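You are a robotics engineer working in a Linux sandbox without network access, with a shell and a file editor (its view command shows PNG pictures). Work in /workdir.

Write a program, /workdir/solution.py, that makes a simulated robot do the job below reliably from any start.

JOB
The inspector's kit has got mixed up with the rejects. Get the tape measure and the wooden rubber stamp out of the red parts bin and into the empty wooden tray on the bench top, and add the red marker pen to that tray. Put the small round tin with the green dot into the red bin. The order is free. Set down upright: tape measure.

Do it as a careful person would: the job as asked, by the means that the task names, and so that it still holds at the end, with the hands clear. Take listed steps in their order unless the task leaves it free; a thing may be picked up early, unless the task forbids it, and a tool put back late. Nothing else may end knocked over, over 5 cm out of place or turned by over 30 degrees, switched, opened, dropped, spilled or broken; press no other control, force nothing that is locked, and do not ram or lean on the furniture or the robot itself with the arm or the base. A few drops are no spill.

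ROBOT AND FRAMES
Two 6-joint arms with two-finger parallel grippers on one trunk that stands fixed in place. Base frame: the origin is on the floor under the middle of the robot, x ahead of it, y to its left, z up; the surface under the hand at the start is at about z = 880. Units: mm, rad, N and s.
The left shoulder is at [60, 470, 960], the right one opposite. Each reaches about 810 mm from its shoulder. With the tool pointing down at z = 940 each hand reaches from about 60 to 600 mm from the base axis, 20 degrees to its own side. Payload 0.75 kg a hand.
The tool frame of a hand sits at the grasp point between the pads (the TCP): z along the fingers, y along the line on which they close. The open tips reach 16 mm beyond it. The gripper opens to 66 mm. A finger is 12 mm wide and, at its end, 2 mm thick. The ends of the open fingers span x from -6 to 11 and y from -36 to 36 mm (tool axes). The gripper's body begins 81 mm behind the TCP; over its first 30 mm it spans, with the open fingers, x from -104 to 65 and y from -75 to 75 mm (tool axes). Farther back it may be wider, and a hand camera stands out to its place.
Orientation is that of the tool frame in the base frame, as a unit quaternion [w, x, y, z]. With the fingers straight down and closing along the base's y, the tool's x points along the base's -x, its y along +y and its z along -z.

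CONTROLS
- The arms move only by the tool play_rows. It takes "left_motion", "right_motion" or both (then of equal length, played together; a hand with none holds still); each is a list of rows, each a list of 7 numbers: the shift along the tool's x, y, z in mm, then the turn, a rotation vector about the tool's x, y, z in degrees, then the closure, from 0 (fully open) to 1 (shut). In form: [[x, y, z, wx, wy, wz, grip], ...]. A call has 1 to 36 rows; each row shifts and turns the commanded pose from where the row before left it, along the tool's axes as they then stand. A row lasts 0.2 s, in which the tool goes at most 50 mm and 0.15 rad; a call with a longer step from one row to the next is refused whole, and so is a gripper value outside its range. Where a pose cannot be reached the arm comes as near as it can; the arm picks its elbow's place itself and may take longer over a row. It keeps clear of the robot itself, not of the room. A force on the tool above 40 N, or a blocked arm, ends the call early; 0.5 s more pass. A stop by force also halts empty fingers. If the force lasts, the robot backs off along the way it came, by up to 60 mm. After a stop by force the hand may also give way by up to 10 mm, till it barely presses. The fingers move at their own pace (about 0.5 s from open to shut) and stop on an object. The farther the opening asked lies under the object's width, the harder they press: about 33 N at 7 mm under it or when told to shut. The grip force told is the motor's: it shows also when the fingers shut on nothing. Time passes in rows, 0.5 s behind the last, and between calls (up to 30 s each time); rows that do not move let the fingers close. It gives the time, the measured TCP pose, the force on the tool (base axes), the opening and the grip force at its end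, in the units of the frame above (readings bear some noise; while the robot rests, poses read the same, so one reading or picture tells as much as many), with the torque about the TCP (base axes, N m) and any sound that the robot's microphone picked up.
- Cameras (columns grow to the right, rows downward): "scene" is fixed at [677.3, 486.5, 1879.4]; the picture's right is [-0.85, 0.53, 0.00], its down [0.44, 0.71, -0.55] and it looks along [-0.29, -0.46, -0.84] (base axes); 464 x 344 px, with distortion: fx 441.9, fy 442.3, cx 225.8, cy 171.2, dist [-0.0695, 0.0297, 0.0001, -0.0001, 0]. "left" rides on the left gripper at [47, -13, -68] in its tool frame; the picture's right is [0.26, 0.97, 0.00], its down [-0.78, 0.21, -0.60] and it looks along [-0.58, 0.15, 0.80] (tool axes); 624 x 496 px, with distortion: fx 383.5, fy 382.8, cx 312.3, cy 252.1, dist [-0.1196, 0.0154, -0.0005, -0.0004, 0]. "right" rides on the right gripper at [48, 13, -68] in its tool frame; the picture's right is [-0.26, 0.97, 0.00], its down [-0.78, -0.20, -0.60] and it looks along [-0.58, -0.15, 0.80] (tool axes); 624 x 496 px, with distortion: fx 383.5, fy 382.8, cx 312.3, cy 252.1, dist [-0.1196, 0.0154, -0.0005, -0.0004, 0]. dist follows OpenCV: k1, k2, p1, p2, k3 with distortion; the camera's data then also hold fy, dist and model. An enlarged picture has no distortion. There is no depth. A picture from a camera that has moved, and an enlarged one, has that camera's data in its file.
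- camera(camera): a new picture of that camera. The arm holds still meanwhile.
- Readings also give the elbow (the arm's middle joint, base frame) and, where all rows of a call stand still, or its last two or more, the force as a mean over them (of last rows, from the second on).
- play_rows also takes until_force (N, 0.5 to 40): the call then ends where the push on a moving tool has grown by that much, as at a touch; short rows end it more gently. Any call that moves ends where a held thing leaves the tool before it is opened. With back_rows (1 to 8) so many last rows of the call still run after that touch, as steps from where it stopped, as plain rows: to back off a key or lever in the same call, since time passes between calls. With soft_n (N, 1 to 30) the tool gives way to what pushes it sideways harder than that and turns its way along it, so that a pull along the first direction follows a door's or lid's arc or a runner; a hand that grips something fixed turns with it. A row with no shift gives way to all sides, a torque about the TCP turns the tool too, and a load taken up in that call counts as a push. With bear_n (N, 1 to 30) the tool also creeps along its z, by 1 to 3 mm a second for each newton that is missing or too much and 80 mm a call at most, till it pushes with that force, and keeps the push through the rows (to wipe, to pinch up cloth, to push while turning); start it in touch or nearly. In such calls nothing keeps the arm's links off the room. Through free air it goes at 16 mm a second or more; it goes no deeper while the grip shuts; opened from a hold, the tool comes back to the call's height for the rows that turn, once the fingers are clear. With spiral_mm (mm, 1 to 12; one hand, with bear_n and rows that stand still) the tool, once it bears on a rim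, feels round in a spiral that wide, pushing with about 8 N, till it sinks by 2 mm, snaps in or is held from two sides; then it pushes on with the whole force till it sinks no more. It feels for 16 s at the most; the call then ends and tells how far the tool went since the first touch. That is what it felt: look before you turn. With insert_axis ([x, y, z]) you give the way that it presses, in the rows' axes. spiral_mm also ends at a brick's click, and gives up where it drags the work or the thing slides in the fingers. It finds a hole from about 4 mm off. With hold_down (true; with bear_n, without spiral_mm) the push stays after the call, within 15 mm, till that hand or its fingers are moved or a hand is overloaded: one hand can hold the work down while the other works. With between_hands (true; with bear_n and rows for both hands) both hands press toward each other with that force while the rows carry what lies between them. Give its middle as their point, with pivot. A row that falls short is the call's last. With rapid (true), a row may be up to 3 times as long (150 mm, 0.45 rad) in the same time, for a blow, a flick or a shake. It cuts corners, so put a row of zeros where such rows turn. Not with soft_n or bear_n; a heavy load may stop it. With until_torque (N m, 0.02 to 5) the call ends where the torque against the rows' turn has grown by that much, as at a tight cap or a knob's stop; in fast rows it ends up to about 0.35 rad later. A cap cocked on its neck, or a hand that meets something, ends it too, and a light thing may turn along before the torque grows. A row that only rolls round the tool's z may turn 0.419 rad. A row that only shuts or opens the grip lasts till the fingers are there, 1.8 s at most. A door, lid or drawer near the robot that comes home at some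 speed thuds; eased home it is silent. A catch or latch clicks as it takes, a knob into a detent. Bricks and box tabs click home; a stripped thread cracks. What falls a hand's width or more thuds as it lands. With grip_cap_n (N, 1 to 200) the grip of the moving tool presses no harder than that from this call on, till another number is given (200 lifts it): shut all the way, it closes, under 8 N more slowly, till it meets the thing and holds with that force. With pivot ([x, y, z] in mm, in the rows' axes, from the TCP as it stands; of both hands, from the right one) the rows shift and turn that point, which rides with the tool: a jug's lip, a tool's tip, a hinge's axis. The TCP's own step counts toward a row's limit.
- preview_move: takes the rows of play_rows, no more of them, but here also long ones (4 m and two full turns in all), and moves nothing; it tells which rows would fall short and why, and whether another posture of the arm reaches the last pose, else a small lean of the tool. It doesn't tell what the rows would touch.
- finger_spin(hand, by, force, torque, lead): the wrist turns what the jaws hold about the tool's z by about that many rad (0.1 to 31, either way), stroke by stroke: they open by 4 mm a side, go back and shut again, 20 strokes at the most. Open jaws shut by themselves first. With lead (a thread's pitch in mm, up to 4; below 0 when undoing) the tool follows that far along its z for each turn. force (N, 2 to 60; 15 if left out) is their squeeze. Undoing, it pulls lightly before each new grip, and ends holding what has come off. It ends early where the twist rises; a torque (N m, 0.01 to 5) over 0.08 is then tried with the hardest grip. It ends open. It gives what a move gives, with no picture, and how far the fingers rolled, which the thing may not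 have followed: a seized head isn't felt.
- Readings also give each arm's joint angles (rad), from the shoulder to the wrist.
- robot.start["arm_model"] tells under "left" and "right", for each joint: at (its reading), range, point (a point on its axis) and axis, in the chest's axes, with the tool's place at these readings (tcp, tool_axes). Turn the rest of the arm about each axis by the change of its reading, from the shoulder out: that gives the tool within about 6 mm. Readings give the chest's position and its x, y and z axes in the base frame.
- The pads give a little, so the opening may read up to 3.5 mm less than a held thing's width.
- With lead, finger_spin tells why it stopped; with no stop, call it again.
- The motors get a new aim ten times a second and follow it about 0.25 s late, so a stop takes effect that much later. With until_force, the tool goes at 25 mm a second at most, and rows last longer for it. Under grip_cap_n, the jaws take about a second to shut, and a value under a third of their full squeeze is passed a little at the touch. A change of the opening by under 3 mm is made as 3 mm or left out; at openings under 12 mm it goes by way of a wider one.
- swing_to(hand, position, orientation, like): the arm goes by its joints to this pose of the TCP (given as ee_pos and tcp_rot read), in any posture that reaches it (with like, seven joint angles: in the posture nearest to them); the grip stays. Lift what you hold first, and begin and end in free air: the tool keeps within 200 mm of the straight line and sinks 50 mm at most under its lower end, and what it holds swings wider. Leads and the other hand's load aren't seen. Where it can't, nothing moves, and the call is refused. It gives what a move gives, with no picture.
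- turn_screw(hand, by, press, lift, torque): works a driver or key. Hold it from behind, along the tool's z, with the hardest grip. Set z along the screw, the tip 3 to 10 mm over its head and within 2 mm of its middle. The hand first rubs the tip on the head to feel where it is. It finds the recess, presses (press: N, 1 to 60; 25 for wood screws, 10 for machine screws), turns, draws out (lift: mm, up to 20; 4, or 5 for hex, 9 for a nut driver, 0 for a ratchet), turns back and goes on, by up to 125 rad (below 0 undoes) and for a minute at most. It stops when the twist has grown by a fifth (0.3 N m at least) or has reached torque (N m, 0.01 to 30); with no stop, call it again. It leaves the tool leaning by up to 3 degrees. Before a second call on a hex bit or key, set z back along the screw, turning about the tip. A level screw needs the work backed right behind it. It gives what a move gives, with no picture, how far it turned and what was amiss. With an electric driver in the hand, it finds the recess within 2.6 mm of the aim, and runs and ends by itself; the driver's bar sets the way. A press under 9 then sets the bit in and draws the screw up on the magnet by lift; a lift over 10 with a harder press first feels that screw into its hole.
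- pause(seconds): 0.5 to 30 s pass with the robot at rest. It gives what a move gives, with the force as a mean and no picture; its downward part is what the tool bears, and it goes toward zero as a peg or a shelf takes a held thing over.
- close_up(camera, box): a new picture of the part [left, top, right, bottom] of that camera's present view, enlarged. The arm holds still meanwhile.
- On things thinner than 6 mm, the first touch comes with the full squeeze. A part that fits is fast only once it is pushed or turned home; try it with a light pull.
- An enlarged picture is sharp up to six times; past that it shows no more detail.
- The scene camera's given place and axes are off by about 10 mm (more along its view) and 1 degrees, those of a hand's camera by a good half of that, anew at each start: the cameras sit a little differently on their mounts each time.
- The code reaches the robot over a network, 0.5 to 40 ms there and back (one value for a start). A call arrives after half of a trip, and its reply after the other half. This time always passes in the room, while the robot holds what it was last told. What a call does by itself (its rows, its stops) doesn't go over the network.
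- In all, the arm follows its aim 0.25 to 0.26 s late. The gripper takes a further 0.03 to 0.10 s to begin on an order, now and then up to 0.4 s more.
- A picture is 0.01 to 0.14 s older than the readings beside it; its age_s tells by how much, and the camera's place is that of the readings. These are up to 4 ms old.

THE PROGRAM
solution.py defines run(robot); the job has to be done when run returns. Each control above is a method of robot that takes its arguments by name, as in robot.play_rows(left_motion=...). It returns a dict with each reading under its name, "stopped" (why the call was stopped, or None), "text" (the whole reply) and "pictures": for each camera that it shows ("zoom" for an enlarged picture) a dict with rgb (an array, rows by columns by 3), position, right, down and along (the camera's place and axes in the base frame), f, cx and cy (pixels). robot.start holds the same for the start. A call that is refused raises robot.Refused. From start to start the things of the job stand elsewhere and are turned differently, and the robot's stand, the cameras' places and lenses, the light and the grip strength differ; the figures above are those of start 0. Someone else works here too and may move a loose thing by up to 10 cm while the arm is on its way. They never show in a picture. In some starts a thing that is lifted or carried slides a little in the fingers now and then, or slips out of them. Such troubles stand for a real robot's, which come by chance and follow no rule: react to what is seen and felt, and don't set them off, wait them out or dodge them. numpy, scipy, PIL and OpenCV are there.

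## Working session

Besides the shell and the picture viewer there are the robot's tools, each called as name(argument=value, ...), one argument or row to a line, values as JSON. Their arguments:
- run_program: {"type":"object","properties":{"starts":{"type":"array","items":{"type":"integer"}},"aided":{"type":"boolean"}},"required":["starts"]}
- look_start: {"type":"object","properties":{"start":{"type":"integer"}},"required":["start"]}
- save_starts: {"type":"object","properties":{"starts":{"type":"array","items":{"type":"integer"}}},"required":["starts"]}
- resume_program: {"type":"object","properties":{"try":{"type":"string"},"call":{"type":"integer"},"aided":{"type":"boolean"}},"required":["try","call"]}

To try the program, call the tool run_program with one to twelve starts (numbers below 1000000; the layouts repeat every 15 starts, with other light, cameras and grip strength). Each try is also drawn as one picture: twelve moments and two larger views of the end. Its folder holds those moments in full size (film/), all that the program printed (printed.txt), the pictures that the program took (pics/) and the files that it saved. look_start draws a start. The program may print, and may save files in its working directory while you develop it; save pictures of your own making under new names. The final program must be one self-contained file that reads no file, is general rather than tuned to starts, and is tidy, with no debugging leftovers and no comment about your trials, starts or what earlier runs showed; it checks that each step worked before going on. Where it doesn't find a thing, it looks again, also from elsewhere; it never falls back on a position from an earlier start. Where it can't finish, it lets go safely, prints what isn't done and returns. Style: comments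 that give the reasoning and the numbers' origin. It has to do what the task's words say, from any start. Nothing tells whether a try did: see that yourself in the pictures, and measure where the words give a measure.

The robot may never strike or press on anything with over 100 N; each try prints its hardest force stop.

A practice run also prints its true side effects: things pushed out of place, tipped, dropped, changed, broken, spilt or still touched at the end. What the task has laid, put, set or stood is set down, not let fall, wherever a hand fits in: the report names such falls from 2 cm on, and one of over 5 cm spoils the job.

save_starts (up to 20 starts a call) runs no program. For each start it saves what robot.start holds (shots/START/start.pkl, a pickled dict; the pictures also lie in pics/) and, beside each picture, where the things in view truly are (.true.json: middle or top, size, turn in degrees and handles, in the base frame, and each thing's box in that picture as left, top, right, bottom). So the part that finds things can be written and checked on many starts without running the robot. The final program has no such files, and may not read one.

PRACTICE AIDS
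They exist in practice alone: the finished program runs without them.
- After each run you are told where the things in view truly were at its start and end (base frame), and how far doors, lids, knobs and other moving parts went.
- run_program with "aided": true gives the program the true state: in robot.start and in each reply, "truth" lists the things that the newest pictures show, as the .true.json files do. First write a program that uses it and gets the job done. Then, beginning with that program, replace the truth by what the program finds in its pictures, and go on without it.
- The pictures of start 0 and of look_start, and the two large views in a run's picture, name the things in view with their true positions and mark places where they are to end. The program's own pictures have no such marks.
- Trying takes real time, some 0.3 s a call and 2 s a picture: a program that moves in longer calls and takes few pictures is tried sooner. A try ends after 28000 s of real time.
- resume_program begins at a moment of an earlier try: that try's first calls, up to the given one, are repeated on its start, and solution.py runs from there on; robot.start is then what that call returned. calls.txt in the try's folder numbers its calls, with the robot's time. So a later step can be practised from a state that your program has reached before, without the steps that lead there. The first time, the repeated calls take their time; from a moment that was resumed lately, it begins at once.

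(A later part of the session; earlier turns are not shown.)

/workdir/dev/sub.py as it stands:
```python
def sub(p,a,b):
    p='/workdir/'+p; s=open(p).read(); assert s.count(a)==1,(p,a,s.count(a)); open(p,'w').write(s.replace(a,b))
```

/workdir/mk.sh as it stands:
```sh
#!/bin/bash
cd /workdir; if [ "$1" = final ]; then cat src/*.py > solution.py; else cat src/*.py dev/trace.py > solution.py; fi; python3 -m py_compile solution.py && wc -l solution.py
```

```bash
cd /workdir && cat src/50_plan.py
```

```text
# ---------------------------------------------------------------------------------- planning

ALL_ROUND, LENGTHWISE = np.radians(np.arange(0, 360, 15)), np.array([0, np.pi])
LEANS = np.radians(np.arange(-45, 30, 5))  # beyond +25 degrees the thing is out of the picture
# A thing's width between the pads, and the opening for coming down on it. The holds are poses on
# it, at the pads' middle and with y along the closing line; each has a cost. With a run-up, the
# fingers come down farther from the thing's middle by that share, and then move in.
Grip = namedtuple("Grip", "width opening holds costs run_up")


def plain_grip(width, opening, turns, costs_by_place):
    holds = [flat_pose(*place, turns) for place in costs_by_place]
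    costs = np.repeat(list(costs_by_place.values()), len(turns))
    return Grip(width, opening, np.concatenate(holds), costs, 0.0)


# Tall things are held above their middle, so that they hang upright, but deep enough to stay in
# the fingers if they slide. On flat ones the tips stay some 3 mm off the ground.
GRIPS = {
    "tape": plain_grip(32.0, 58.0, LENGTHWISE, {(0, 0, 35): 0, (0, 0, 39): 4, (0, 0, 49): 60}),
    "stamp": plain_grip(25.5, 50.0, ALL_ROUND, {(0, 0, 46): 0, (0, 0, 52): 10, (0, 0, 58): 14}),
    "pen": plain_grip(16.0, 44.0, LENGTHWISE, {(3, 0, 8): 0, (-25, 0, 8): 4, (35, 0, 8): 4}),
    "tin": plain_grip(52.0, FULL_GAP, ALL_ROUND, {(0, 0, 7.5): 0}),
}
# On its side the tape measure is wider than the hand opens. It is taken across a chord 17 mm
# from its middle, at the top or at either end, where the rim slants by 21 degrees at the most.
CHORD_GRIP = Grip(62.5, FULL_GAP, np.concatenate([
    pose(about(1, angle), MIDDLES["tape"]) @ flat_pose(0, 0, 17, LENGTHWISE + np.pi / 2)
    for angle in np.radians([0, 107, -107])]), np.zeros(6), 0.6)
# The pads touch a standing stamp's knob from beside its neck too, but not a lying one's.
KNOB_GRIP = plain_grip(25.5, 50.0, ALL_ROUND, {(0, 0, 60): 0})
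SLIDES = {"tape": 28.0, "stamp": 28.0, "pen": 12.0, "tin": 12.0}  # any more and it is let go
GOALS = {"pen": "tray", "stamp": "tray", "tape": "tray", "tin": "bin"}
# The flat pen goes in before the tall things stand in the way, and the bin is empty when the tin
# comes. Within a stage the order is planned.
STAGES = (("pen",), ("tape", "stamp"), ("tin",))
# Preferred spots in the containers (y toward the left arm), which leave room for the others.
SPOTS = {"pen": (0, -38), "tape": (0, 28), "stamp": (0, 28), "tin": (0, 0)}
LENGTH = np.arange(-90, 91, 12.0)  # places along a container
LEAST_ROOM = 3.0  # the calibrated hand is within about 2 mm of its aim
HOVER = 55.0  # above a grasp, this keeps the tips over every thing's top
RUN_IN = 20.0  # a descent this long has every joint moving against its friction
RELAY_COST = 12.0  # a second grasp is as bad as having only 7 mm of room
Move = namedtuple("Move", "cost name hand grip grasp spot")


def grip_for(name, frame):
    fallen = {"tape": CHORD_GRIP, "stamp": KNOB_GRIP} if frame[2, 2] < 0.9 else {}
    return fallen.get(name, GRIPS[name])


def release_gap(grip):
    return min(grip.width + 16, FULL_GAP)


def run_up(name, grip, grasps):
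    """Where the hand comes down for these grasps, in the thing's frame as they are."""
    outward = apply(grasps, PAD[None])[..., 0, :] - MIDDLES[name]
    return pose(place=grip.run_up * outward) @ grasps


def crowding(room):
    """The cost of passing this near to something: it begins at 16 mm and is steep under 9."""
    cost = (np.maximum(16 - room, 0) / 4) ** 2 + np.maximum(9 - room, 0) ** 2
    return np.where(room < LEAST_ROOM, np.inf, cost)


def strain(hand, tools):
    """A cost that keeps the arm off its limits and the fingers near the vertical."""
    q, reach = inverse(hand, tools)
    cost = (3 * (1 + tools[..., 2, 2]) + (np.maximum(reach - 560, 0) / 17) ** 2
            + (np.maximum(330 - reach, 0) / 30) ** 2 + (np.maximum(0.8 - q[..., 4], 0) / 0.2) ** 2
            + (np.maximum(np.abs(q[..., 5]) - 2.5, 0) / 0.3) ** 2 + 0.05 * np.abs(q[..., 5]))
    return np.where(reachable(hand, tools), cost, np.inf)


def nearer_hand(frame):
    return "left" if frame[1, 3] > 0 else "right"


def upright(frame):
    return pose(place=frame[:3, 3])


def stance_for(name, frame):
    """A thing as it rests in this pose, but along x and with its middle over the origin."""
    turn = about(2, -yaw_of(frame)) @ frame[:3, :3]
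    lowest = (CORNERS[name] @ turn.T)[:, 2].min()
    return pose(turn, -np.r_[(turn @ MIDDLES[name])[:2], lowest])


class Planner:
    """Chooses grasps, set-downs and ways for moving one thing among all the others."""

    CELL, ORIGIN, SIZE = 2.5, np.array([140.0, -680.0, BENCH_Z]), (224, 544, 152)

    def __init__(self, world, name=None):
        """Fills a grid over the bench with the distance to the nearest obstacle, up to 30 mm.
        Floors are left out, as fingertips and things are meant to come close to them."""
        self.world, self.name = world, name
        self.field = np.full(self.SIZE, 30, np.float32)
        obstacles = [(frame, solid) for other, frame in world.last_poses.items()
                     if other != name for solid in SHAPES[other][other in LANDMARKS:]]
        if world.anchor is not None:
            obstacles += [(world.anchor, solid) for solid in EQUIPMENT]
        for frame, solid in obstacles:
            corners = apply(frame, solid.corners)
            low, high = self.cell(corners.min(0) - 30), self.cell(corners.max(0) + 30) + 1
            x, y, z = np.ix_(*(start + self.CELL * np.arange(a, b)
                               for start, a, b in zip(self.ORIGIN, low, high)))
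            gap = reduce(np.maximum, (np.float32(a * x + b * y) + np.float32(c * z + d)
                                      for a, b, c, d in solid.planes @ inv(frame)))
            part = self.field[tuple(map(slice, low, high))]
            np.minimum(part, gap, out=part)

    def cell(self, points):
        cells = ((points - self.ORIGIN) / self.CELL + 0.5).astype(np.int32)
        return np.clip(cells, 0, np.array(self.SIZE) - 1)

    def room(self, frames, points):
        """For each frame, how far the points that ride with it stay from all obstacles."""
        return np.concatenate([
            self.field[tuple(self.cell(apply(batch, points)).T)].min(0)
            for batch in np.split(frames, range(200, len(frames), 200))])

    def hand_room(self, tools, grip, gap):
        """The hand's room on its way straight down to the poses, and while it shuts there."""
        rooms = [self.room(raised(tools, height), hand_points(gap)) for height in (0, 25, 50)]
        rooms += [self.room(tools, finger_points(between))
                  for between in np.arange(grip.width, gap, 12)]
        above_floors = apply(tools, HAND_BODY)[..., 2].min(-1) - BENCH_Z - FLOORS["tray"]
        return np.min(rooms + [above_floors], axis=0)

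    def grasp_room(self, frame, grip, grasps):
        """The hand's room for taking the thing from a pose by these grasps."""
        stations = [grasps, run_up(self.name, grip, grasps)][:2 if grip.run_up else 1]
        return np.min([self.hand_room(frame @ at, grip, grip.opening) for at in stations], axis=0)

    def grasps(self, frame, grip):
        """Tool poses that shut the fingers level on the thing, by hold and lean, and costs."""
        holds = (frame @ grip.holds)[:, None]
        yaws = np.arctan2(-holds[..., 0, 1], holds[..., 1, 1])
        tools = pointing_down(holds[..., :3, 3], yaws, LEANS) @ pose(place=-PAD)
        costs = np.where(np.abs(holds[..., 2, 1]) < 0.05, grip.costs[:, None], np.inf)
        for tried in self.world.tried:  # glare or a blind spot would spoil a like try again
            same_lean = np.abs(tools[..., 2, 0] - tried[2, 0]) < 0.2
            same_turn = tools[..., :3, 1] @ tried[:3, 1] > 0.9
            costs = costs + (distance(tools, tried) < 30) * (4 * same_lean + 4 * same_turn)
        return tools, costs

    def container_spots(self, frame, band=LENGTH):
        """Poses inside its container for the thing taken from a pose, with their costs."""
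        goal = GOALS[self.name]
        container = self.world.last_poses[goal]
        if (SHOULDER["left"] - container[:3, 3]) @ container[:3, 1] < 0:
            container = container @ flat_pose(0, 0, 0, np.pi)
        x, y, yaw = combinations(band, np.arange(-48, 49, 8), ALL_ROUND)
        stance = stance_for(self.name, upright(frame) if self.name == "tape" else frame)
        local = flat_pose(x, y, FLOORS[goal], yaw) @ stance
        inside = (np.abs(apply(local, CORNERS[self.name])[..., :2]) < INSIDE[goal]).all((1, 2))
        spots = container @ local
        cost = np.linalg.norm((np.c_[x, y] - SPOTS[self.name]) * [1, 2], axis=1) / 40
        cost += np.sin(yaw) ** 2 * {"pen": 10, "tape": 3, "stamp": 1, "tin": 0}[self.name]
        # Along a single rib of the tray a thing may lean, which the tape measure must not.
        cost[np.abs(np.cos(yaw)) < 0.3] += {"tape": np.inf, "stamp": 8}.get(self.name, 0)
        # The tray may overhang the bench, and must not be pressed down out there.
        inside &= (inv(self.world.anchor) @ spots)[:, 0, 3] > BENCH_FRONT + 15
        return spots[inside], cost[inside]

    def bench_spots(self, frame, hands):
        """Poses on the open bench, with costs that keep them near these arms and off the edge."""
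        x, y, yaw = combinations(np.arange(BENCH_FRONT + 35, 100, 15), np.arange(-450, 300, 15),
                                 ALL_ROUND[::2])
        local = flat_pose(x, y, 0, yaw) @ stance_for(self.name, frame)
        margin = apply(local, CORNERS[self.name])[..., 0].min(1) - BENCH_FRONT
        spots = self.world.anchor @ local
        far = np.max([distance(spots, pose(place=SHOULDER[hand])) for hand in hands], axis=0)
        free = (margin > 15) & (far < (660 if len(hands) > 1 else 450))
        free[free] = [self.world.container_of(self.name, spot) is None for spot in spots[free]]
        cost = np.maximum(far - 560, 0) / 20 + (np.maximum(60 - margin, 0) / 16) ** 2
        if grip_for(self.name, frame) is CHORD_GRIP:  # a hand will lean in from its top
            to_foot = np.arctan2(-spots[:, 1, 2], -spots[:, 0, 2])
            cost += 10 * (1 - np.cos(to_foot))
            for lean in np.radians([25, 45]):
                tools = pointing_down((spots @ CHORD_GRIP.holds[0])[:, :3, 3], to_foot, lean)
                cost[free] += crowding(self.room(tools[free], hand_points(FULL_GAP)[::4]))
        elif self.name in ("tape", "pen"):  # a hand leans along their length
            cost += 4 * np.cos(yaw_of(spots)) ** 2
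        return spots[free], (cost + distance(spots, frame) / 200)[free]

    def best_set_down(self, hand, frame, grip, grasps, costs, spots, spot_costs):
        """The cheapest pair of a grasp and a spot, as (cost, grasp, spot). A long roll of the
        wrist between the two poses costs too, as it swings the thing over in a leaning hand."""
        spot_costs = spot_costs + crowding(np.min(
            [self.room(raised(spots, height), SHELLS[self.name]) for height in (0, 60)], axis=0))
        spots, spot_costs = spots[spot_costs < np.inf], spot_costs[spot_costs < np.inf]
        i, j = combinations(np.flatnonzero(costs < np.inf), np.arange(len(spots)))
        tools = spots[j] @ grasps[i]
        roll = inverse(hand, tools)[0][:, 5] - inverse(hand, frame @ grasps)[0][i, 5]
        base = costs[i] + spot_costs[j] + strain(hand, tools) + roll ** 2 * (1.02 + tools[:, 2, 2])
        bound = base.copy()
        fit = bound < np.inf
        bound[fit] += crowding(self.room(tools[fit], HAND_BODY[::30]))  # quick and too lenient
        order, best = np.argsort(bound), (np.inf, None, None)
        for batch in np.split(order, range(50, len(order), 50)):
            if not len(batch) or bound[batch[0]] >= best[0]:
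                break
            total = base[batch] + crowding(self.hand_room(tools[batch], grip, release_gap(grip)))
            if total.min() < best[0]:
                k = batch[total.argmin()]
                best = total.min(), grasps[i[k]], spots[j[k]]
        return best

    def best_move(self, frame, spots, spot_costs, grip=None):
        """The hand, the grasp and the spot that serve best to move the thing from a pose."""
        grip = grip or grip_for(self.name, frame)
        moves = [Move(np.inf, self.name, None, grip, None, None)]
        tools, hold_costs = self.grasps(frame, grip)
        grasps = inv(frame) @ tools
        for hand in HANDS:
            costs = hold_costs + strain(hand, tools)
            fit = costs < np.inf
            if fit.any():
                costs[fit] += crowding(self.grasp_room(frame, grip, grasps[fit]))
                enough = {"tin": 1, "stamp": 4}.get(self.name)  # of the holds on a round thing
                costs[costs > np.sort(costs, axis=0)[:enough][-1]] = np.inf
                cost, grasp, spot = self.best_set_down(
                    hand, frame, grip, grasps.reshape(-1, 4, 4), costs.ravel(), spots, spot_costs)
                moves.append(Move(cost, self.name, hand, grip, grasp, spot))
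        return min(moves, key=lambda move: move.cost)

    @cached_property
    def relays(self):
        """The best moves to the open bench: to where the other hand can take the thing over, and
        to where the same hand can grip it anew at another lean."""
        frame = self.world.poses[self.name]
        return [self.best_move(frame, *self.bench_spots(frame, hands))
                for hands in (HANDS, [nearer_hand(frame)])]

    def best_route(self, homes):
        """The cost and the moves that take the thing to one of these spots, with their costs,
        directly or by way of the bench."""
        frame = self.world.poses[self.name]
        direct = self.best_move(frame, *homes)
        cost, route = direct.cost, [direct]
        for first in self.relays if cost > RELAY_COST else []:
            if first.cost + RELAY_COST < cost:
                second = self.best_move(first.spot, *homes)
                if first.cost + RELAY_COST + second.cost < cost:
                    cost, route = first.cost + RELAY_COST + second.cost, [first, second]
        return cost, route

    def best_way_home(self, band=LENGTH):
        return self.best_route(self.container_spots(self.world.poses[self.name], band))

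    def best_drag(self):
        """The move that slides the lying tape measure, under the shut fingertips, to where the
        hand has the most room for a chord grip."""
        frame, hand = self.world.poses["tape"], hand_points(FULL_GAP)[::4]
        x, y = combinations(*[np.arange(-48, 49, 6)] * 2)
        spots, halfway = (flat_pose(x * share, y * share, 0, 0) @ frame for share in (1, 0.5))
        grasps = inv(frame) @ self.grasps(frame, CHORD_GRIP)[0][:, LEANS > -0.1].reshape(-1, 4, 4)
        rooms = [np.minimum(self.room(spots @ grasp, hand), self.room(spots @ entry, hand))
                 for grasp, entry in zip(grasps, run_up("tape", CHORD_GRIP, grasps))]
        costs = 3 * crowding(np.max(rooms, axis=0)) + np.hypot(x, y) / 20
        costs[self.room(halfway, SHELLS["tape"]) < -2] = np.inf
        on_top = flat_pose(*middle_of("tape", frame) + [0, 0, 20], ALL_ROUND)
        tips = Grip(0.0, FULL_GAP, inv(frame) @ on_top, np.zeros(len(on_top)), 0.0)
        return self.best_move(frame, spots, costs, tips)

    def way(self, hand, start, end, body, load):
        """The legs from start to end: up, across and down, as low as leaves 22 mm of room.
        Body and load are points in the tool frame; the load may hang lower than it should."""
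        best, lowest = (-np.inf, None), max(start[2, 3], end[2, 3])
        for extra, pull in zip(*combinations(np.arange(0, max(1210 - lowest, 1), 15), (0, 100))):
            up, down = (shaft(hand, tool, lowest + extra - tool[2, 3]) for tool in (start, end))
            across = path_between(hand, up[-1], down[-1])
            if pull:  # a bow toward the robot, away from the tall equipment
                via = within_reach(hand, pose(place=(-pull, 0, 0)) @ across[len(across) // 2])
                across = path_between(hand, up[-1], via) + path_between(hand, via, down[-1])
            tools = np.array(up[-1:] + across)
            room = self.room(tools, body).min()
            if len(load):
                room = min(room, self.room(tools, load).min(),
                           self.room(raised(tools, -SLIDES[self.name]), load).min() + 12)
            if room > best[0]:
                best = room, (up, across, down[::-1])
            if room >= 22:
                break
        return best[1]


def next_move(world, names):
    """The first move of the cheapest plan for these things; None if none can be moved. Only a
    small part of the tray may be in an arm's reach, and the first thing must not block it for
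    the second, so each order is tried with the first thing in each quarter of the tray."""
    plans = []
    for first in names:
        others = [name for name in names if name != first]
        planner = Planner(world, first)
        for band in np.split(LENGTH, 4 if others else 1):
            plans.append((*planner.best_way_home(band), others))
    best = (np.inf, None)
    for cost, route, others in sorted(plans, key=lambda plan: plan[0]):
        if cost < best[0]:
            supposed = world.supposing(route[0].name, route[-1].spot)
            cost += sum(min(Planner(supposed, name).best_way_home()[0], 1000) for name in others)
            best = min(best, (cost, route[0]), key=lambda plan: plan[0])
    return best[1]


def rescue_move(world):
    """The next move for a tape measure that lies on its side, if there is one. It is stood up on
    the bench by a hand that takes it at a lean and rolls half round. From close quarters it is
    first taken out as it lies, and before that slid off the walls if the fingers need room."""
    frame = world.poses["tape"]
    if grip_for("tape", frame) is not CHORD_GRIP:
        return None
    planner = Planner(world, "tape")
    cost, route = planner.best_route(planner.bench_spots(upright(frame), [nearer_hand(frame)]))
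    if cost > 5 * RELAY_COST:
        drag = planner.best_drag()
        if drag.cost < cost and distance(drag.spot, frame) > 10:
            return drag
    return route[0] if cost < np.inf else None
```

```bash
cd /workdir && cat src/60_arm.py src/70_job.py
```

```text
# -------------------------------------------------------------------------------------- arms

# How far a joint trails its command, fitted to the readings: half its dead band, and what each
# mm of the wrist's overhang adds to the shoulder's dead band and to its sag.
SLACK = np.array([0.002, 0.006, 0.005, 0.002, 0.002, 0.002])
SLACK_PER_MM, SAG_PER_MM = np.outer([2.3e-5, -7e-5], [0, 1, 0, 0, 0, 0])


class Setback(Exception):
    """A step did not work out; the thing has to be looked at and planned for anew."""


class Arm:
    """Moves one hand to true poses, making up for its reading errors, sag and friction."""

    def __init__(self, robot, world, hand):
        self.robot, self.world, self.hand = robot, world, hand
        self.readings = robot.start
        self.aim = self.told  # the commanded pose, from which rows go on
        self.heading = np.zeros(6)  # the way in which each joint went last
        self.offset = np.zeros(6)  # what the joints trail by, beyond the model
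        self.offset -= self.lead(self.joints(self.told))
        self.opening = FULL_GAP
        self.carrying = None  # the move whose thing is between the fingers

    @property
    def told(self):
        return told_pose(self.readings, self.hand)

    @property
    def tool(self):
        return self.world.true_tool(self.hand, self.told)

    @property
    def gap(self):
        return self.readings[self.hand + "_finger_gap"]

    def joints(self, told):
        return inverse(self.hand, told)[0]

    def lead(self, q):
        """How far the command has to be ahead of these joint angles."""
        overhang = (about(1, q[1]) @ UPPER_ARM)[0] + FOREARM * np.sin(q[1] + q[2])
        return (self.offset + SAG_PER_MM * overhang
                + self.heading * (SLACK + SLACK_PER_MM * overhang))

    def play(self, steps):
        """Plays pose steps as rows, and tells why the robot stopped them, if it did."""
        grip = float(np.clip(1 - self.opening / FULL_GAP, 0, 1))
        rows = [[*step[:3, 3].tolist(), *np.degrees(rotvec(step[:3, :3])).tolist(), grip]
                for step in steps]
        for first in range(0, len(rows), 36):
            self.readings = self.robot.play_rows(**{self.hand + "_motion": rows[first:first + 36]})
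            if self.readings["stopped"]:
                self.aim = self.told
                return self.readings["stopped"]
        return None

    def steps_along(self, path):
        """The steps of the command that take the joints through true poses."""
        q, steps = self.joints(self.told), []
        for tool in path:
            q, before = self.joints(self.world.told_tool(self.hand, tool)), q
            self.heading = np.where(np.abs(q - before) > 0.001, np.sign(q - before), self.heading)
            aims = [self.joints(self.aim), q + self.lead(q)]
            end = forward(self.hand, aims[1])
            count = int(max(distance(self.aim, end) / 42, angle_between(self.aim, end) / 0.14)) + 1
            for joints in np.linspace(*aims, count + 1)[1:]:
                aim = forward(self.hand, joints)
                steps.append(inv(self.aim) @ aim)
                self.aim = aim
        return steps + [np.eye(4)]

    def follow(self, path, touching=False):
        """Goes through true poses. With the arm stretched, friction alone reads as up to 36 N
        and may trip the robot's stop at 40 N, so there a stopped move is taken up again."""
        for _ in range(2 if touching else 6):
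            stopped = self.play(self.steps_along(path))
            self.check_load()
            q, reach = inverse(self.hand, self.told)
            if not stopped or reach < 560:
                break
            path = path[np.linalg.norm(self.joints(np.array(path)) - self.joints(self.tool),
                                       axis=1).argmin():]
        if not touching:  # in touch, a lag tells nothing about the joints
            if stopped:
                raise Setback(stopped)
            self.offset += self.joints(self.aim) - q - self.lead(q)

    def check_load(self):
        move = self.carrying
        if move and self.gap < move.grip.width / 3:
            self.carrying = None
            self.world.lost[move.name] = self.world.resting(move.name, self.tool @ inv(move.grasp))
            raise Setback(f"the {LABELS[move.name]} slipped out of the fingers")

    def set_opening(self, opening):
        self.opening, tool = opening, self.tool
        if self.play([np.eye(4)] * 2):  # a stop halts the fingers and lets the arm sag
            self.follow([tool, tool], touching=True)

    def reach(self, path, within=None, tries=4):
        """Follows a path; with within, it corrects until the hand is that near the end."""
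        self.follow(path)
        for _ in range(tries if within else 0):
            if distance(self.tool, path[-1]) < within and angle_between(self.tool, path[-1]) < 0.02:
                break
            self.follow(path[-1:])

    def move(self, goal, step, within=None, tries=4):
        self.reach(path_between(self.hand, self.tool, within_reach(self.hand, goal), step),
                   within, tries)

    def lift(self, height):
        self.reach(shaft(self.hand, self.tool, height, 8)[1:])

    def withdraw(self):
        """Draws the fingers up clear of what they were at, and opens them fully."""
        self.lift(HOVER + 10)
        self.set_opening(FULL_GAP)

    def travel(self, goal, within=None):
        """Goes to the goal over whatever stands between."""
        move = self.carrying
        load = apply(inv(move.grasp), SHELLS[move.name]) if move else []
        up, across, down = Planner(self.world, move and move.name).way(
            self.hand, self.tool, goal, hand_points(self.gap), load)
        if distance(up[0], up[-1]) > 5:
            self.reach(up[1:], 6, 2)
        if distance(down[0], down[-1]) > 5:
            self.reach(across, 6, 2)
            self.reach(down[1:], within)
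        else:
            self.reach(across + down[-1:], within)

    def nudge(self, height):
        """Shifts the command straight up or down, whatever the hand has done so far."""
        aim, self.aim = self.aim, raised(self.aim, height)
        stopped = self.play([inv(aim) @ self.aim, np.eye(4)])
        self.check_load()
        return stopped

    def touch_down(self, goal, slide):
        """Lowers the load by feel, from RUN_IN above where it would touch if it had slid. The
        force reading is too rough for that, but the arm is soft (about 1.5 N a mm): the load
        stands when the hand stays behind its command. Friction can hold the hand back as well,
        so no joint may turn back on the way, and a touch high up needs three steps of proof."""
        self.follow(shaft(self.hand, raised(goal, slide), RUN_IN, 6)[::-1], touching=True)
        heights, stops = [self.tool[2, 3] - goal[2, 3]], 0
        while heights[-1] > -15 and len(heights) < 30:
            stopped = self.nudge(-4)
            heights.append(self.tool[2, 3] - goal[2, 3])
            if stopped:  # friction may have done that, so the proof begins anew
                heights, stops = heights[-1:], stops + 1
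                if heights[-1] < 4 or stops == 5:
                    break
            steps = 2 if heights[-1] < 8 else 3
            sunk = heights[-1 - steps] - heights[-1] if len(heights) > steps else np.inf
            if sunk < 1.25 * steps:
                self.nudge(3 * steps - sunk)  # takes most of the pressure off
                break

    def look(self):
        picture = self.robot.camera(camera=self.hand)["pictures"][self.hand]
        move, load = self.carrying, []
        if move:  # the thing covers the picture from where it should hang to where it may
            held = self.tool @ inv(move.grasp)
            load = [np.vstack(corners) for corners in zip(*(
                bodies_of(move.name, inv(self.tool) @ raised(held, -slide))
                for slide in (0, SLIDES[move.name])))]
        return self.world.observe(self.hand, picture, self.told, self.gap, load)


# --------------------------------------------------------------------------------------- job

def outlook(x, y, z, degrees, lean=0.0):
    return pointing_down((x, y, z), np.radians(degrees), np.radians(lean))


def outlook_over(frame, degrees=0):
    """The hand and its pose that bring a place into the open upper part of the picture."""
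    place = frame[:3, 3] + about(2, np.radians(degrees)) @ [-80, 20 * np.sign(frame[1, 3]), 0]
    x, y = np.clip(place[:2], [260, -480], [420, 480])
    return nearer_hand(frame), outlook(x, y, 1135, degrees)


# Each hand waits before its own shoulder and looks across the bench, above all but the frame.
PARKED = {"left": outlook(320, 430, 1150, -75), "right": outlook(320, -450, 1150, 75)}
TRIES = 12  # grasps for one thing; a fruitless search for it or for a way to grasp it counts as 3


class Job:
    def __init__(self, robot):
        self.robot, self.world = robot, World()
        self.arms = {hand: Arm(robot, self.world, hand) for hand in HANDS}
        self.tries = Counter()

    # Looking

    def park(self, hand):
        if distance(self.arms[hand].tool, PARKED[hand]) > 60:
            self.arms[hand].travel(PARKED[hand])

    def go(self, hand, goal, within=None):
        """Takes a hand somewhere, once the other one is out of its way."""
        self.park("right" if hand == "left" else "left")
        self.arms[hand].travel(goal, within)

    def look(self, hand):
        """Updates all things from the hand's view, those that are known first."""
        view, held = self.arms[hand].look(), [arm.carrying.name for arm in self.arms.values()
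                                              if arm.carrying]
        for name in sorted(GOALS, key=lambda name: name not in self.world.poses):
            if name not in held and not self.unknown(LANDMARKS):
                self.world.sight(view, name)

    def look_from(self, hand, tool):
        self.go(hand, tool)
        self.look(hand)

    def outlooks(self, names):
        """Places to look from: over where the things were last, across the bench, down into the
        containers, and then over the rest of the bench."""
        lost = self.world.lost
        yield from [outlook_over(lost[name]) for name in names if name in lost]
        yield from PARKED.items()
        for name in LANDMARKS:
            if name in self.world.poses:
                yield outlook_over(self.world.poses[name])
        for x, y, degrees in ((330, 300, 0), (400, 300, 90), (400, 150, -90), (400, 100, 90)):
            yield "left", outlook(x, y, 1140, degrees, -10)
            yield "right", outlook(x, -y, 1140, -degrees, -10)

    def unknown(self, names):
        return [name for name in names if name not in self.world.poses]

    def survey(self, names, least=0):
        """Looks from one place after another until these things are known."""
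        for count, (hand, tool) in enumerate(self.outlooks(self.unknown(names))):
            if count >= least and not self.unknown(names):
                break
            self.look_from(hand, tool)

    def is_home(self, name):
        frame, goal = self.world.poses.get(name), GOALS[name]
        return (frame is not None and goal in self.world.poses
                and self.world.share_inside(name, frame, goal) > 0.97
                and (name != "tape" or frame[2, 2] > 0.9))

    # Handling

    def home_in(self, move):
        """Brings the hand over the thing, guided by pictures."""
        name, arm, world, grip = move.name, self.arms[move.hand], self.world, move.grip
        planned, entry = world.poses[name], run_up(name, grip, move.grasp)
        world.tried.append(planned @ move.grasp)
        self.go(move.hand, raised(planned @ entry, HOVER), within=3)
        for _ in range(3):
            if not world.sight(arm.look(), name) or self.unknown(LANDMARKS):
                world.lose(name)
                raise Setback(f"the {LABELS[name]} is not where it was")
            frame = world.poses[name]
            if (distance(frame, planned) > 20 or angle_between(frame, planned) > 0.35
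                    or Planner(world, name).grasp_room(frame, grip, move.grasp[None]) < LEAST_ROOM):
                raise Setback(f"the {LABELS[name]} lies otherwise than planned for")
            hover = within_reach(move.hand, raised(frame @ entry, HOVER))
            if distance(arm.tool, hover) < 5 and angle_between(arm.tool, hover) < 0.08:
                break
            arm.move(hover, 10, within=3)
        arm.set_opening(grip.opening if grip.width else 0)
        arm.reach(shaft(move.hand, raised(frame @ entry, 14), HOVER - 14, 8)[::-1], 2, tries=3)

    def drag(self, move):
        """Slides the thing below the hand to its spot. Aimed 8 mm too low, the soft arm presses
        with some 10 N, and the fingertips hold better than the ground does."""
        arm = self.arms[move.hand]
        start, end = (raised(frame @ move.grasp, -8)
                      for frame in (self.world.poses[move.name], self.spot()))
        arm.follow(shaft(move.hand, start, 22, 4)[::-1] + path_between(move.hand, start, end, 5),
                   touching=True)
        self.world.lose(move.name)
        arm.withdraw()

    def pick(self, move):
        """Shuts the fingers on the thing below the hand, and lifts it."""
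        name, arm, world, grip = move.name, self.arms[move.hand], self.world, move.grip
        for grasp in [run_up(name, grip, move.grasp), move.grasp][0 if grip.run_up else 1:]:
            arm.move(world.poses[name] @ grasp, 4, within=2, tries=2)
        if world.sight(arm.look(), name) and distance(arm.tool, world.poses[name] @ move.grasp) > 8:
            raise Setback(f"the {LABELS[name]} is not between the fingers")
        arm.set_opening(0)
        world.lose(name)
        if abs(arm.gap - grip.width) > 6:
            raise Setback(f"the fingers missed the {LABELS[name]}")
        arm.carrying = move
        world.unsettled.add(name)
        arm.lift(25)

    def check_spot(self, move):
        """Keeps the spot for a load if it is still free and in reach, or else aims at the best
        other one: in the thing's container, or failing that on the bench."""
        planner, spot = Planner(self.world, move.name), self.spot()
        for spots in (lambda: (spot[None], np.zeros(1)), lambda: planner.container_spots(spot),
                      lambda: planner.bench_spots(spot, [move.hand])):
            best = planner.best_set_down(move.hand, spot, move.grip, move.grasp[None], np.zeros(1),
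                                         *spots())
            if best[0] < np.inf:
                self.aim_at(move.name, best[2])
                return

    def put(self, hand):
        """Carries the load to its spot, checks the spot by a picture, and sets the load down."""
        arm = self.arms[hand]
        move = arm.carrying

        def above_spot():
            return raised(self.spot() @ move.grasp, SLIDES[move.name] + RUN_IN)

        self.go(hand, above_spot(), within=4)
        for _ in range(3):
            self.look(hand)
            self.survey(LANDMARKS)
            self.check_spot(move)
            hover = within_reach(hand, above_spot())
            if distance(arm.tool, hover) < 10 and angle_between(arm.tool, hover) < 0.15:
                break
            self.go(hand, above_spot(), within=4)
        self.release(arm, self.spot())
        self.look(hand)

    def aim_at(self, name, spot):
        """Notes a spot relative to a container, whose pose is corrected with every picture."""
        self.ground = self.world.container_of(name, spot) or "bin"
        self.local_spot = inv(self.world.last_poses[self.ground]) @ spot

    def spot(self):
        return self.world.last_poses[self.ground] @ self.local_spot

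    def release(self, arm, spot):
        """Sets the load down on a spot below it, and draws the fingers up clear of it."""
        move = arm.carrying
        arm.touch_down(spot @ move.grasp, SLIDES[move.name])
        self.world.settle(move.name, spot)
        self.world.unsettled.discard(move.name)
        arm.carrying = None
        arm.set_opening(release_gap(move.grip))
        if move.grip.run_up:
            arm.move(arm.tool @ inv(move.grasp) @ run_up(move.name, move.grip, move.grasp), 4)
        arm.withdraw()

    def free_hands(self):
        """Ends with both hands open and clear. A load is set down, never let fall."""
        for hand, arm in self.arms.items():
            if arm.carrying:
                self.put(hand)
            elif arm.opening < FULL_GAP:
                arm.set_opening(max(arm.opening, min(arm.gap + 16, FULL_GAP)))
                arm.withdraw()

    # The whole

    def pending(self, names):
        """A thing that fell into its container still has to be taken up and set down properly."""
        return [name for name in names if self.tries[name] < TRIES
                and (name in self.world.unsettled or not self.is_home(name))]

    def next_move(self):
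        """What to do next; None if nothing is left that can be done."""
        for stage in STAGES:
            while True:
                names = self.pending(stage)
                if not names:
                    break
                self.survey([*LANDMARKS, *names])
                self.survey(LANDMARKS)  # one may have been lost from sight on the way
                if self.unknown(LANDMARKS):
                    return None
                names = self.pending(names)
                known = [name for name in names if name in self.world.poses]
                move = "tape" in known and rescue_move(self.world) or next_move(self.world, known)
                if move:
                    return move
                for name in names:
                    self.tries[name] += 3
                    if name in self.world.poses:  # it may lie otherwise than it seemed
                        degrees = (0, 90, -90)[self.tries[name] // 3 % 3]
                        self.look_from(*outlook_over(self.world.poses[name], degrees))
        return None

    def work(self):
        surveyed = inspected = False
        for _ in range(5 * TRIES):
            try:
                if not surveyed:  # four views from different sides calibrate both arms
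                    self.survey([*LANDMARKS, *GOALS], least=4)
                    surveyed = True
                self.free_hands()
                move = self.next_move()
                if move:
                    inspected = False
                    self.tries[move.name] += 1
                    self.aim_at(move.name, move.spot)
                    self.home_in(move)
                    if move.grip.width:
                        self.pick(move)
                        self.put(move.hand)
                    else:
                        self.drag(move)
                elif inspected or self.unknown(LANDMARKS):
                    break
                else:
                    for name in LANDMARKS:
                        self.look_from(*outlook_over(self.world.last_poses[name]))
                    inspected = True
            except (Setback, self.robot.Refused) as setback:
                print(setback)

    def wind_up(self):
        """Puts down what is still held right where it is, and draws both hands back."""
        for hand, arm in self.arms.items():
            try:
                if arm.carrying:
                    held = arm.tool @ inv(arm.carrying.grasp)
                    self.release(arm, self.world.resting(arm.carrying.name, held))
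                self.park(hand)
            except (Setback, self.robot.Refused) as setback:
                print(setback)


def run(robot):
    job = Job(robot)
    job.work()
    job.wind_up()
    for name, goal in GOALS.items():
        if not job.is_home(name):
            print(f"Not done: the {LABELS[name]} was not seen in its place in the {goal}.")
```

```bash
cd /workdir && cp -r src src_v5 && PYTHONPATH=dev python3 -c "
from sub import sub
sub('src/35_find.py', '\"tray\": 1.0, \"tape\": 1.15', '\"tray\": 0.8, \"tape\": 1.15')
" && grep -n "^CONVINCING" src/35_find.py && cat dev/exp1.py && echo ---- && cat dev/exp2.py && echo ---- && ls runs | tail -30
```

```text
7:CONVINCING = {"bin": 1.0, "tray": 0.8, "tape": 1.15, "stamp": 0.8, "pen": 1.0, "tin": 0.7}

def _exp(robot):
    job=Job(robot); w=job.world
    n=open('/tmp/unsettled').read().split()[0]
    job.survey(LANDMARKS,least=4)
    w.lose(n); w.lost[n]=flat_pose(430,110,884,0); w.unsettled.add(n)
    job.work(); job.wind_up()
    print({n:job.is_home(n) for n in GOALS})
_run=_exp
----

# ---- DEV: staged drop of one thing while it is carried
import fcntl as _fc, json as _js
with open('/tmp/drops.json','r+') as _f:
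    _fc.flock(_f,_fc.LOCK_EX); _all=_js.load(_f); _DROP=_all.pop(0) if _all else None
    _f.seek(0); _f.truncate(); _js.dump(_all,_f)
_play=Arm.play; _dstate={'done':False}
def _dplay(s,steps):
    m=s.carrying
    if _DROP and m and not _dstate['done'] and m.name==_DROP[0] and len(steps)>3:
        mode,val=_DROP[1:]
        start=s.aim@inv(reduce(np.matmul,steps)); p0=_dstate.setdefault('p0',s.told[:3,3].copy()); a=start; cut=None
        for j,st in enumerate(steps[:34]):
            a=a@st; d=a[:3,3]-p0
            if (mode=='up' and d[2]>val) or (mode=='across' and np.hypot(*d[:2])>val): cut=j; break
        if cut is not None:
            _dstate['done']=True; steps=(steps+[np.eye(4)]*3)[:cut+3]
            rows=[[*t[:3,3].tolist(),*np.degrees(rotvec(t[:3,:3])).tolist(),1.0 if j<cut else float(max(0,1-(m.grip.width+12)/66))] for j,t in enumerate(steps)]
            r=s.robot.play_rows(**{s.hand+'_motion':rows[:36]}); s.aim=start@reduce(np.matmul,steps)
            if r['stopped']: s.readings=r; s.aim=s.told
            s.readings=s.robot.play_rows(**{s.hand+'_motion':[[0]*6+[1.0]]*5})
            _say('STAGED DROP',_DROP); print('staged drop',_DROP); return 'staged drop'
    return _play(s,steps)
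Arm.play=_dplay
----
019_start206
019_start207
019_start208
019_start209
020_start16
021_start16
022_start16
023_start16
024_start16
025_start16
026_start210
026_start211
026_start212
026_start213
026_start214
026_start215
026_start216
026_start217
026_start218
026_start219
027_start220
027_start221
027_start222
027_start223
027_start224
027_start225
027_start226
027_start227
028_start223
029_start221
```

```bash
cd /workdir && ./mk.sh && cat dev/exp1.py >> solution.py; echo stamp > /tmp/unsettled; sed -n 55,70p runs/027_start222/calls.txt; cat runs/027_start222/printed.txt | head -30
```

```text
1842 solution.py
55 116.6 s play_rows
56 117.6 s play_rows
57 118.5 s play_rows
58 118.5 s camera
59 120.2 s play_rows
60 121.7 s play_rows
61 124.7 s play_rows
62 125.7 s play_rows
63 132.5 s play_rows
64 134.2 s play_rows
65 135.8 s play_rows
66 138.4 s play_rows
67 139.7 s play_rows
68 145.7 s play_rows
69 146.8 s play_rows
70 151.6 s play_rows
staged drop ['stamp', 'across', 120]
the rubber stamp slipped out of the fingers
the fingers missed the rubber stamp
the rubber stamp is not where it was
n run
    job.work()
    ~~~~~~~~^^
  File "solution.py", line 1703, in work
    move = self.next_move()
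  File "solution.py", line 1781, in new
    try: r=old(s,*a,**k)
           ~~~^^^^^^^^^^
  File "solution.py", line 1686, in next_move
    move = "tape" in known and rescue_move(self.world) or next_move(self.world, known)
                                                          ~~~~~~~~~^^^^^^^^^^^^^^^^^^^
  File "solution.py", line 1281, in next_move
    for first, *others in permutations(names):
        ^^^^^^^^^^^^^^
ValueError: not enough values to unpack (expected at least 1, got 0)
```

resume_program(
  try="027_start222",
  call=64,
  aided=true,
)

```text
start 222: the program ran to its end; ended at 644 s after 226 calls; force stops 0; side effects: stamp was dropped, not set down; picture: runs/030_start222/film.png
truly, at the start (base frame, mm): tape measure middle [380.0, 70.0, 917.0], turned -90.0 degrees; wooden tray top [405.0, -110.0, 884.0], turned 92.0 degrees; rubber stamp middle [465.0, 70.0, 923.0], turned -90.0 degrees; marker pen middle [299.0, -297.0, 889.0], turned -109.0 degrees; green-dot desiccant tin middle [438.0, 367.0, 887.0], turned 128.0 degrees; reject bin top [420.0, 70.0, 884.0], turned -90.0 degrees; empty wooden tray middle [405.0, -110.0, 893.0], turned 92.0 degrees; bench scale tare button middle [561.0, 370.0, 944.0], slid to -0.0 (shut 0.0, open 2.0); reject bin middle [420.0, 70.0, 942.0], turned -90.0 degrees; left bench drawer middle [399.0, 450.0, 752.0], slid to 0.0 (shut 0.0, open 360.0)
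truly, at the end (base frame, mm): tape measure middle [323.0, -100.0, 922.0], turned -56.0 degrees; wooden tray top [405.0, -111.0, 884.0], turned 92.0 degrees; rubber stamp middle [409.0, -96.0, 903.0], turned 92.0 degrees; marker pen middle [403.0, -150.0, 899.0], turned -159.0 degrees; green-dot desiccant tin middle [414.0, 53.0, 891.0], turned 65.0 degrees; reject bin top [420.0, 70.0, 884.0], turned -90.0 degrees; bench scale tare button middle [561.0, 370.0, 944.0], slid to -0.0 (shut 0.0, open 2.0); brass cartridge middle [592.0, -560.0, 893.0], turned 3.0 degrees; brass cartridge middle [592.0, -300.0, 897.0], turned 3.0 degrees; left bench drawer middle [399.0, 450.0, 752.0], slid to 0.0 (shut 0.0, open 360.0); brass cartridge middle [614.0, -560.0, 893.0], turned 3.0 degrees; right bench drawer middle [399.0, -450.0, 752.0], slid to 0.0 (shut 0.0, open 360.0); metal frame middle [700.0, -300.0, 1045.0], turned -90.0 degrees; brass cartridge middle [614.0, -300.0, 897.0], turned 3.0 degrees; brass cartridge middle [635.0, -560.0, 893.0], turned 3.0 degrees; brass cartridge middle [635.0, -300.0, 897.0], turned 3.0 degrees
truly, parts that move: bench scale tare button slides from 0 (shut) to 2 (open) mm: -0 at the start, -0 to -0 on the way, -0 at the end; left bench drawer slides from 0 (shut) to 360 (open) mm: 0 at the start, 0 to 0 on the way, 0 at the end; right bench drawer slides from 0 (shut) to 360 (open) mm: 0 at the start, 0 to 0 on the way, 0 at the end
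the rubber stamp is not where it was
the fingers missed the tin
{'pen': True, 'stamp': True, 'tape': np.True_, 'tin': True}
```

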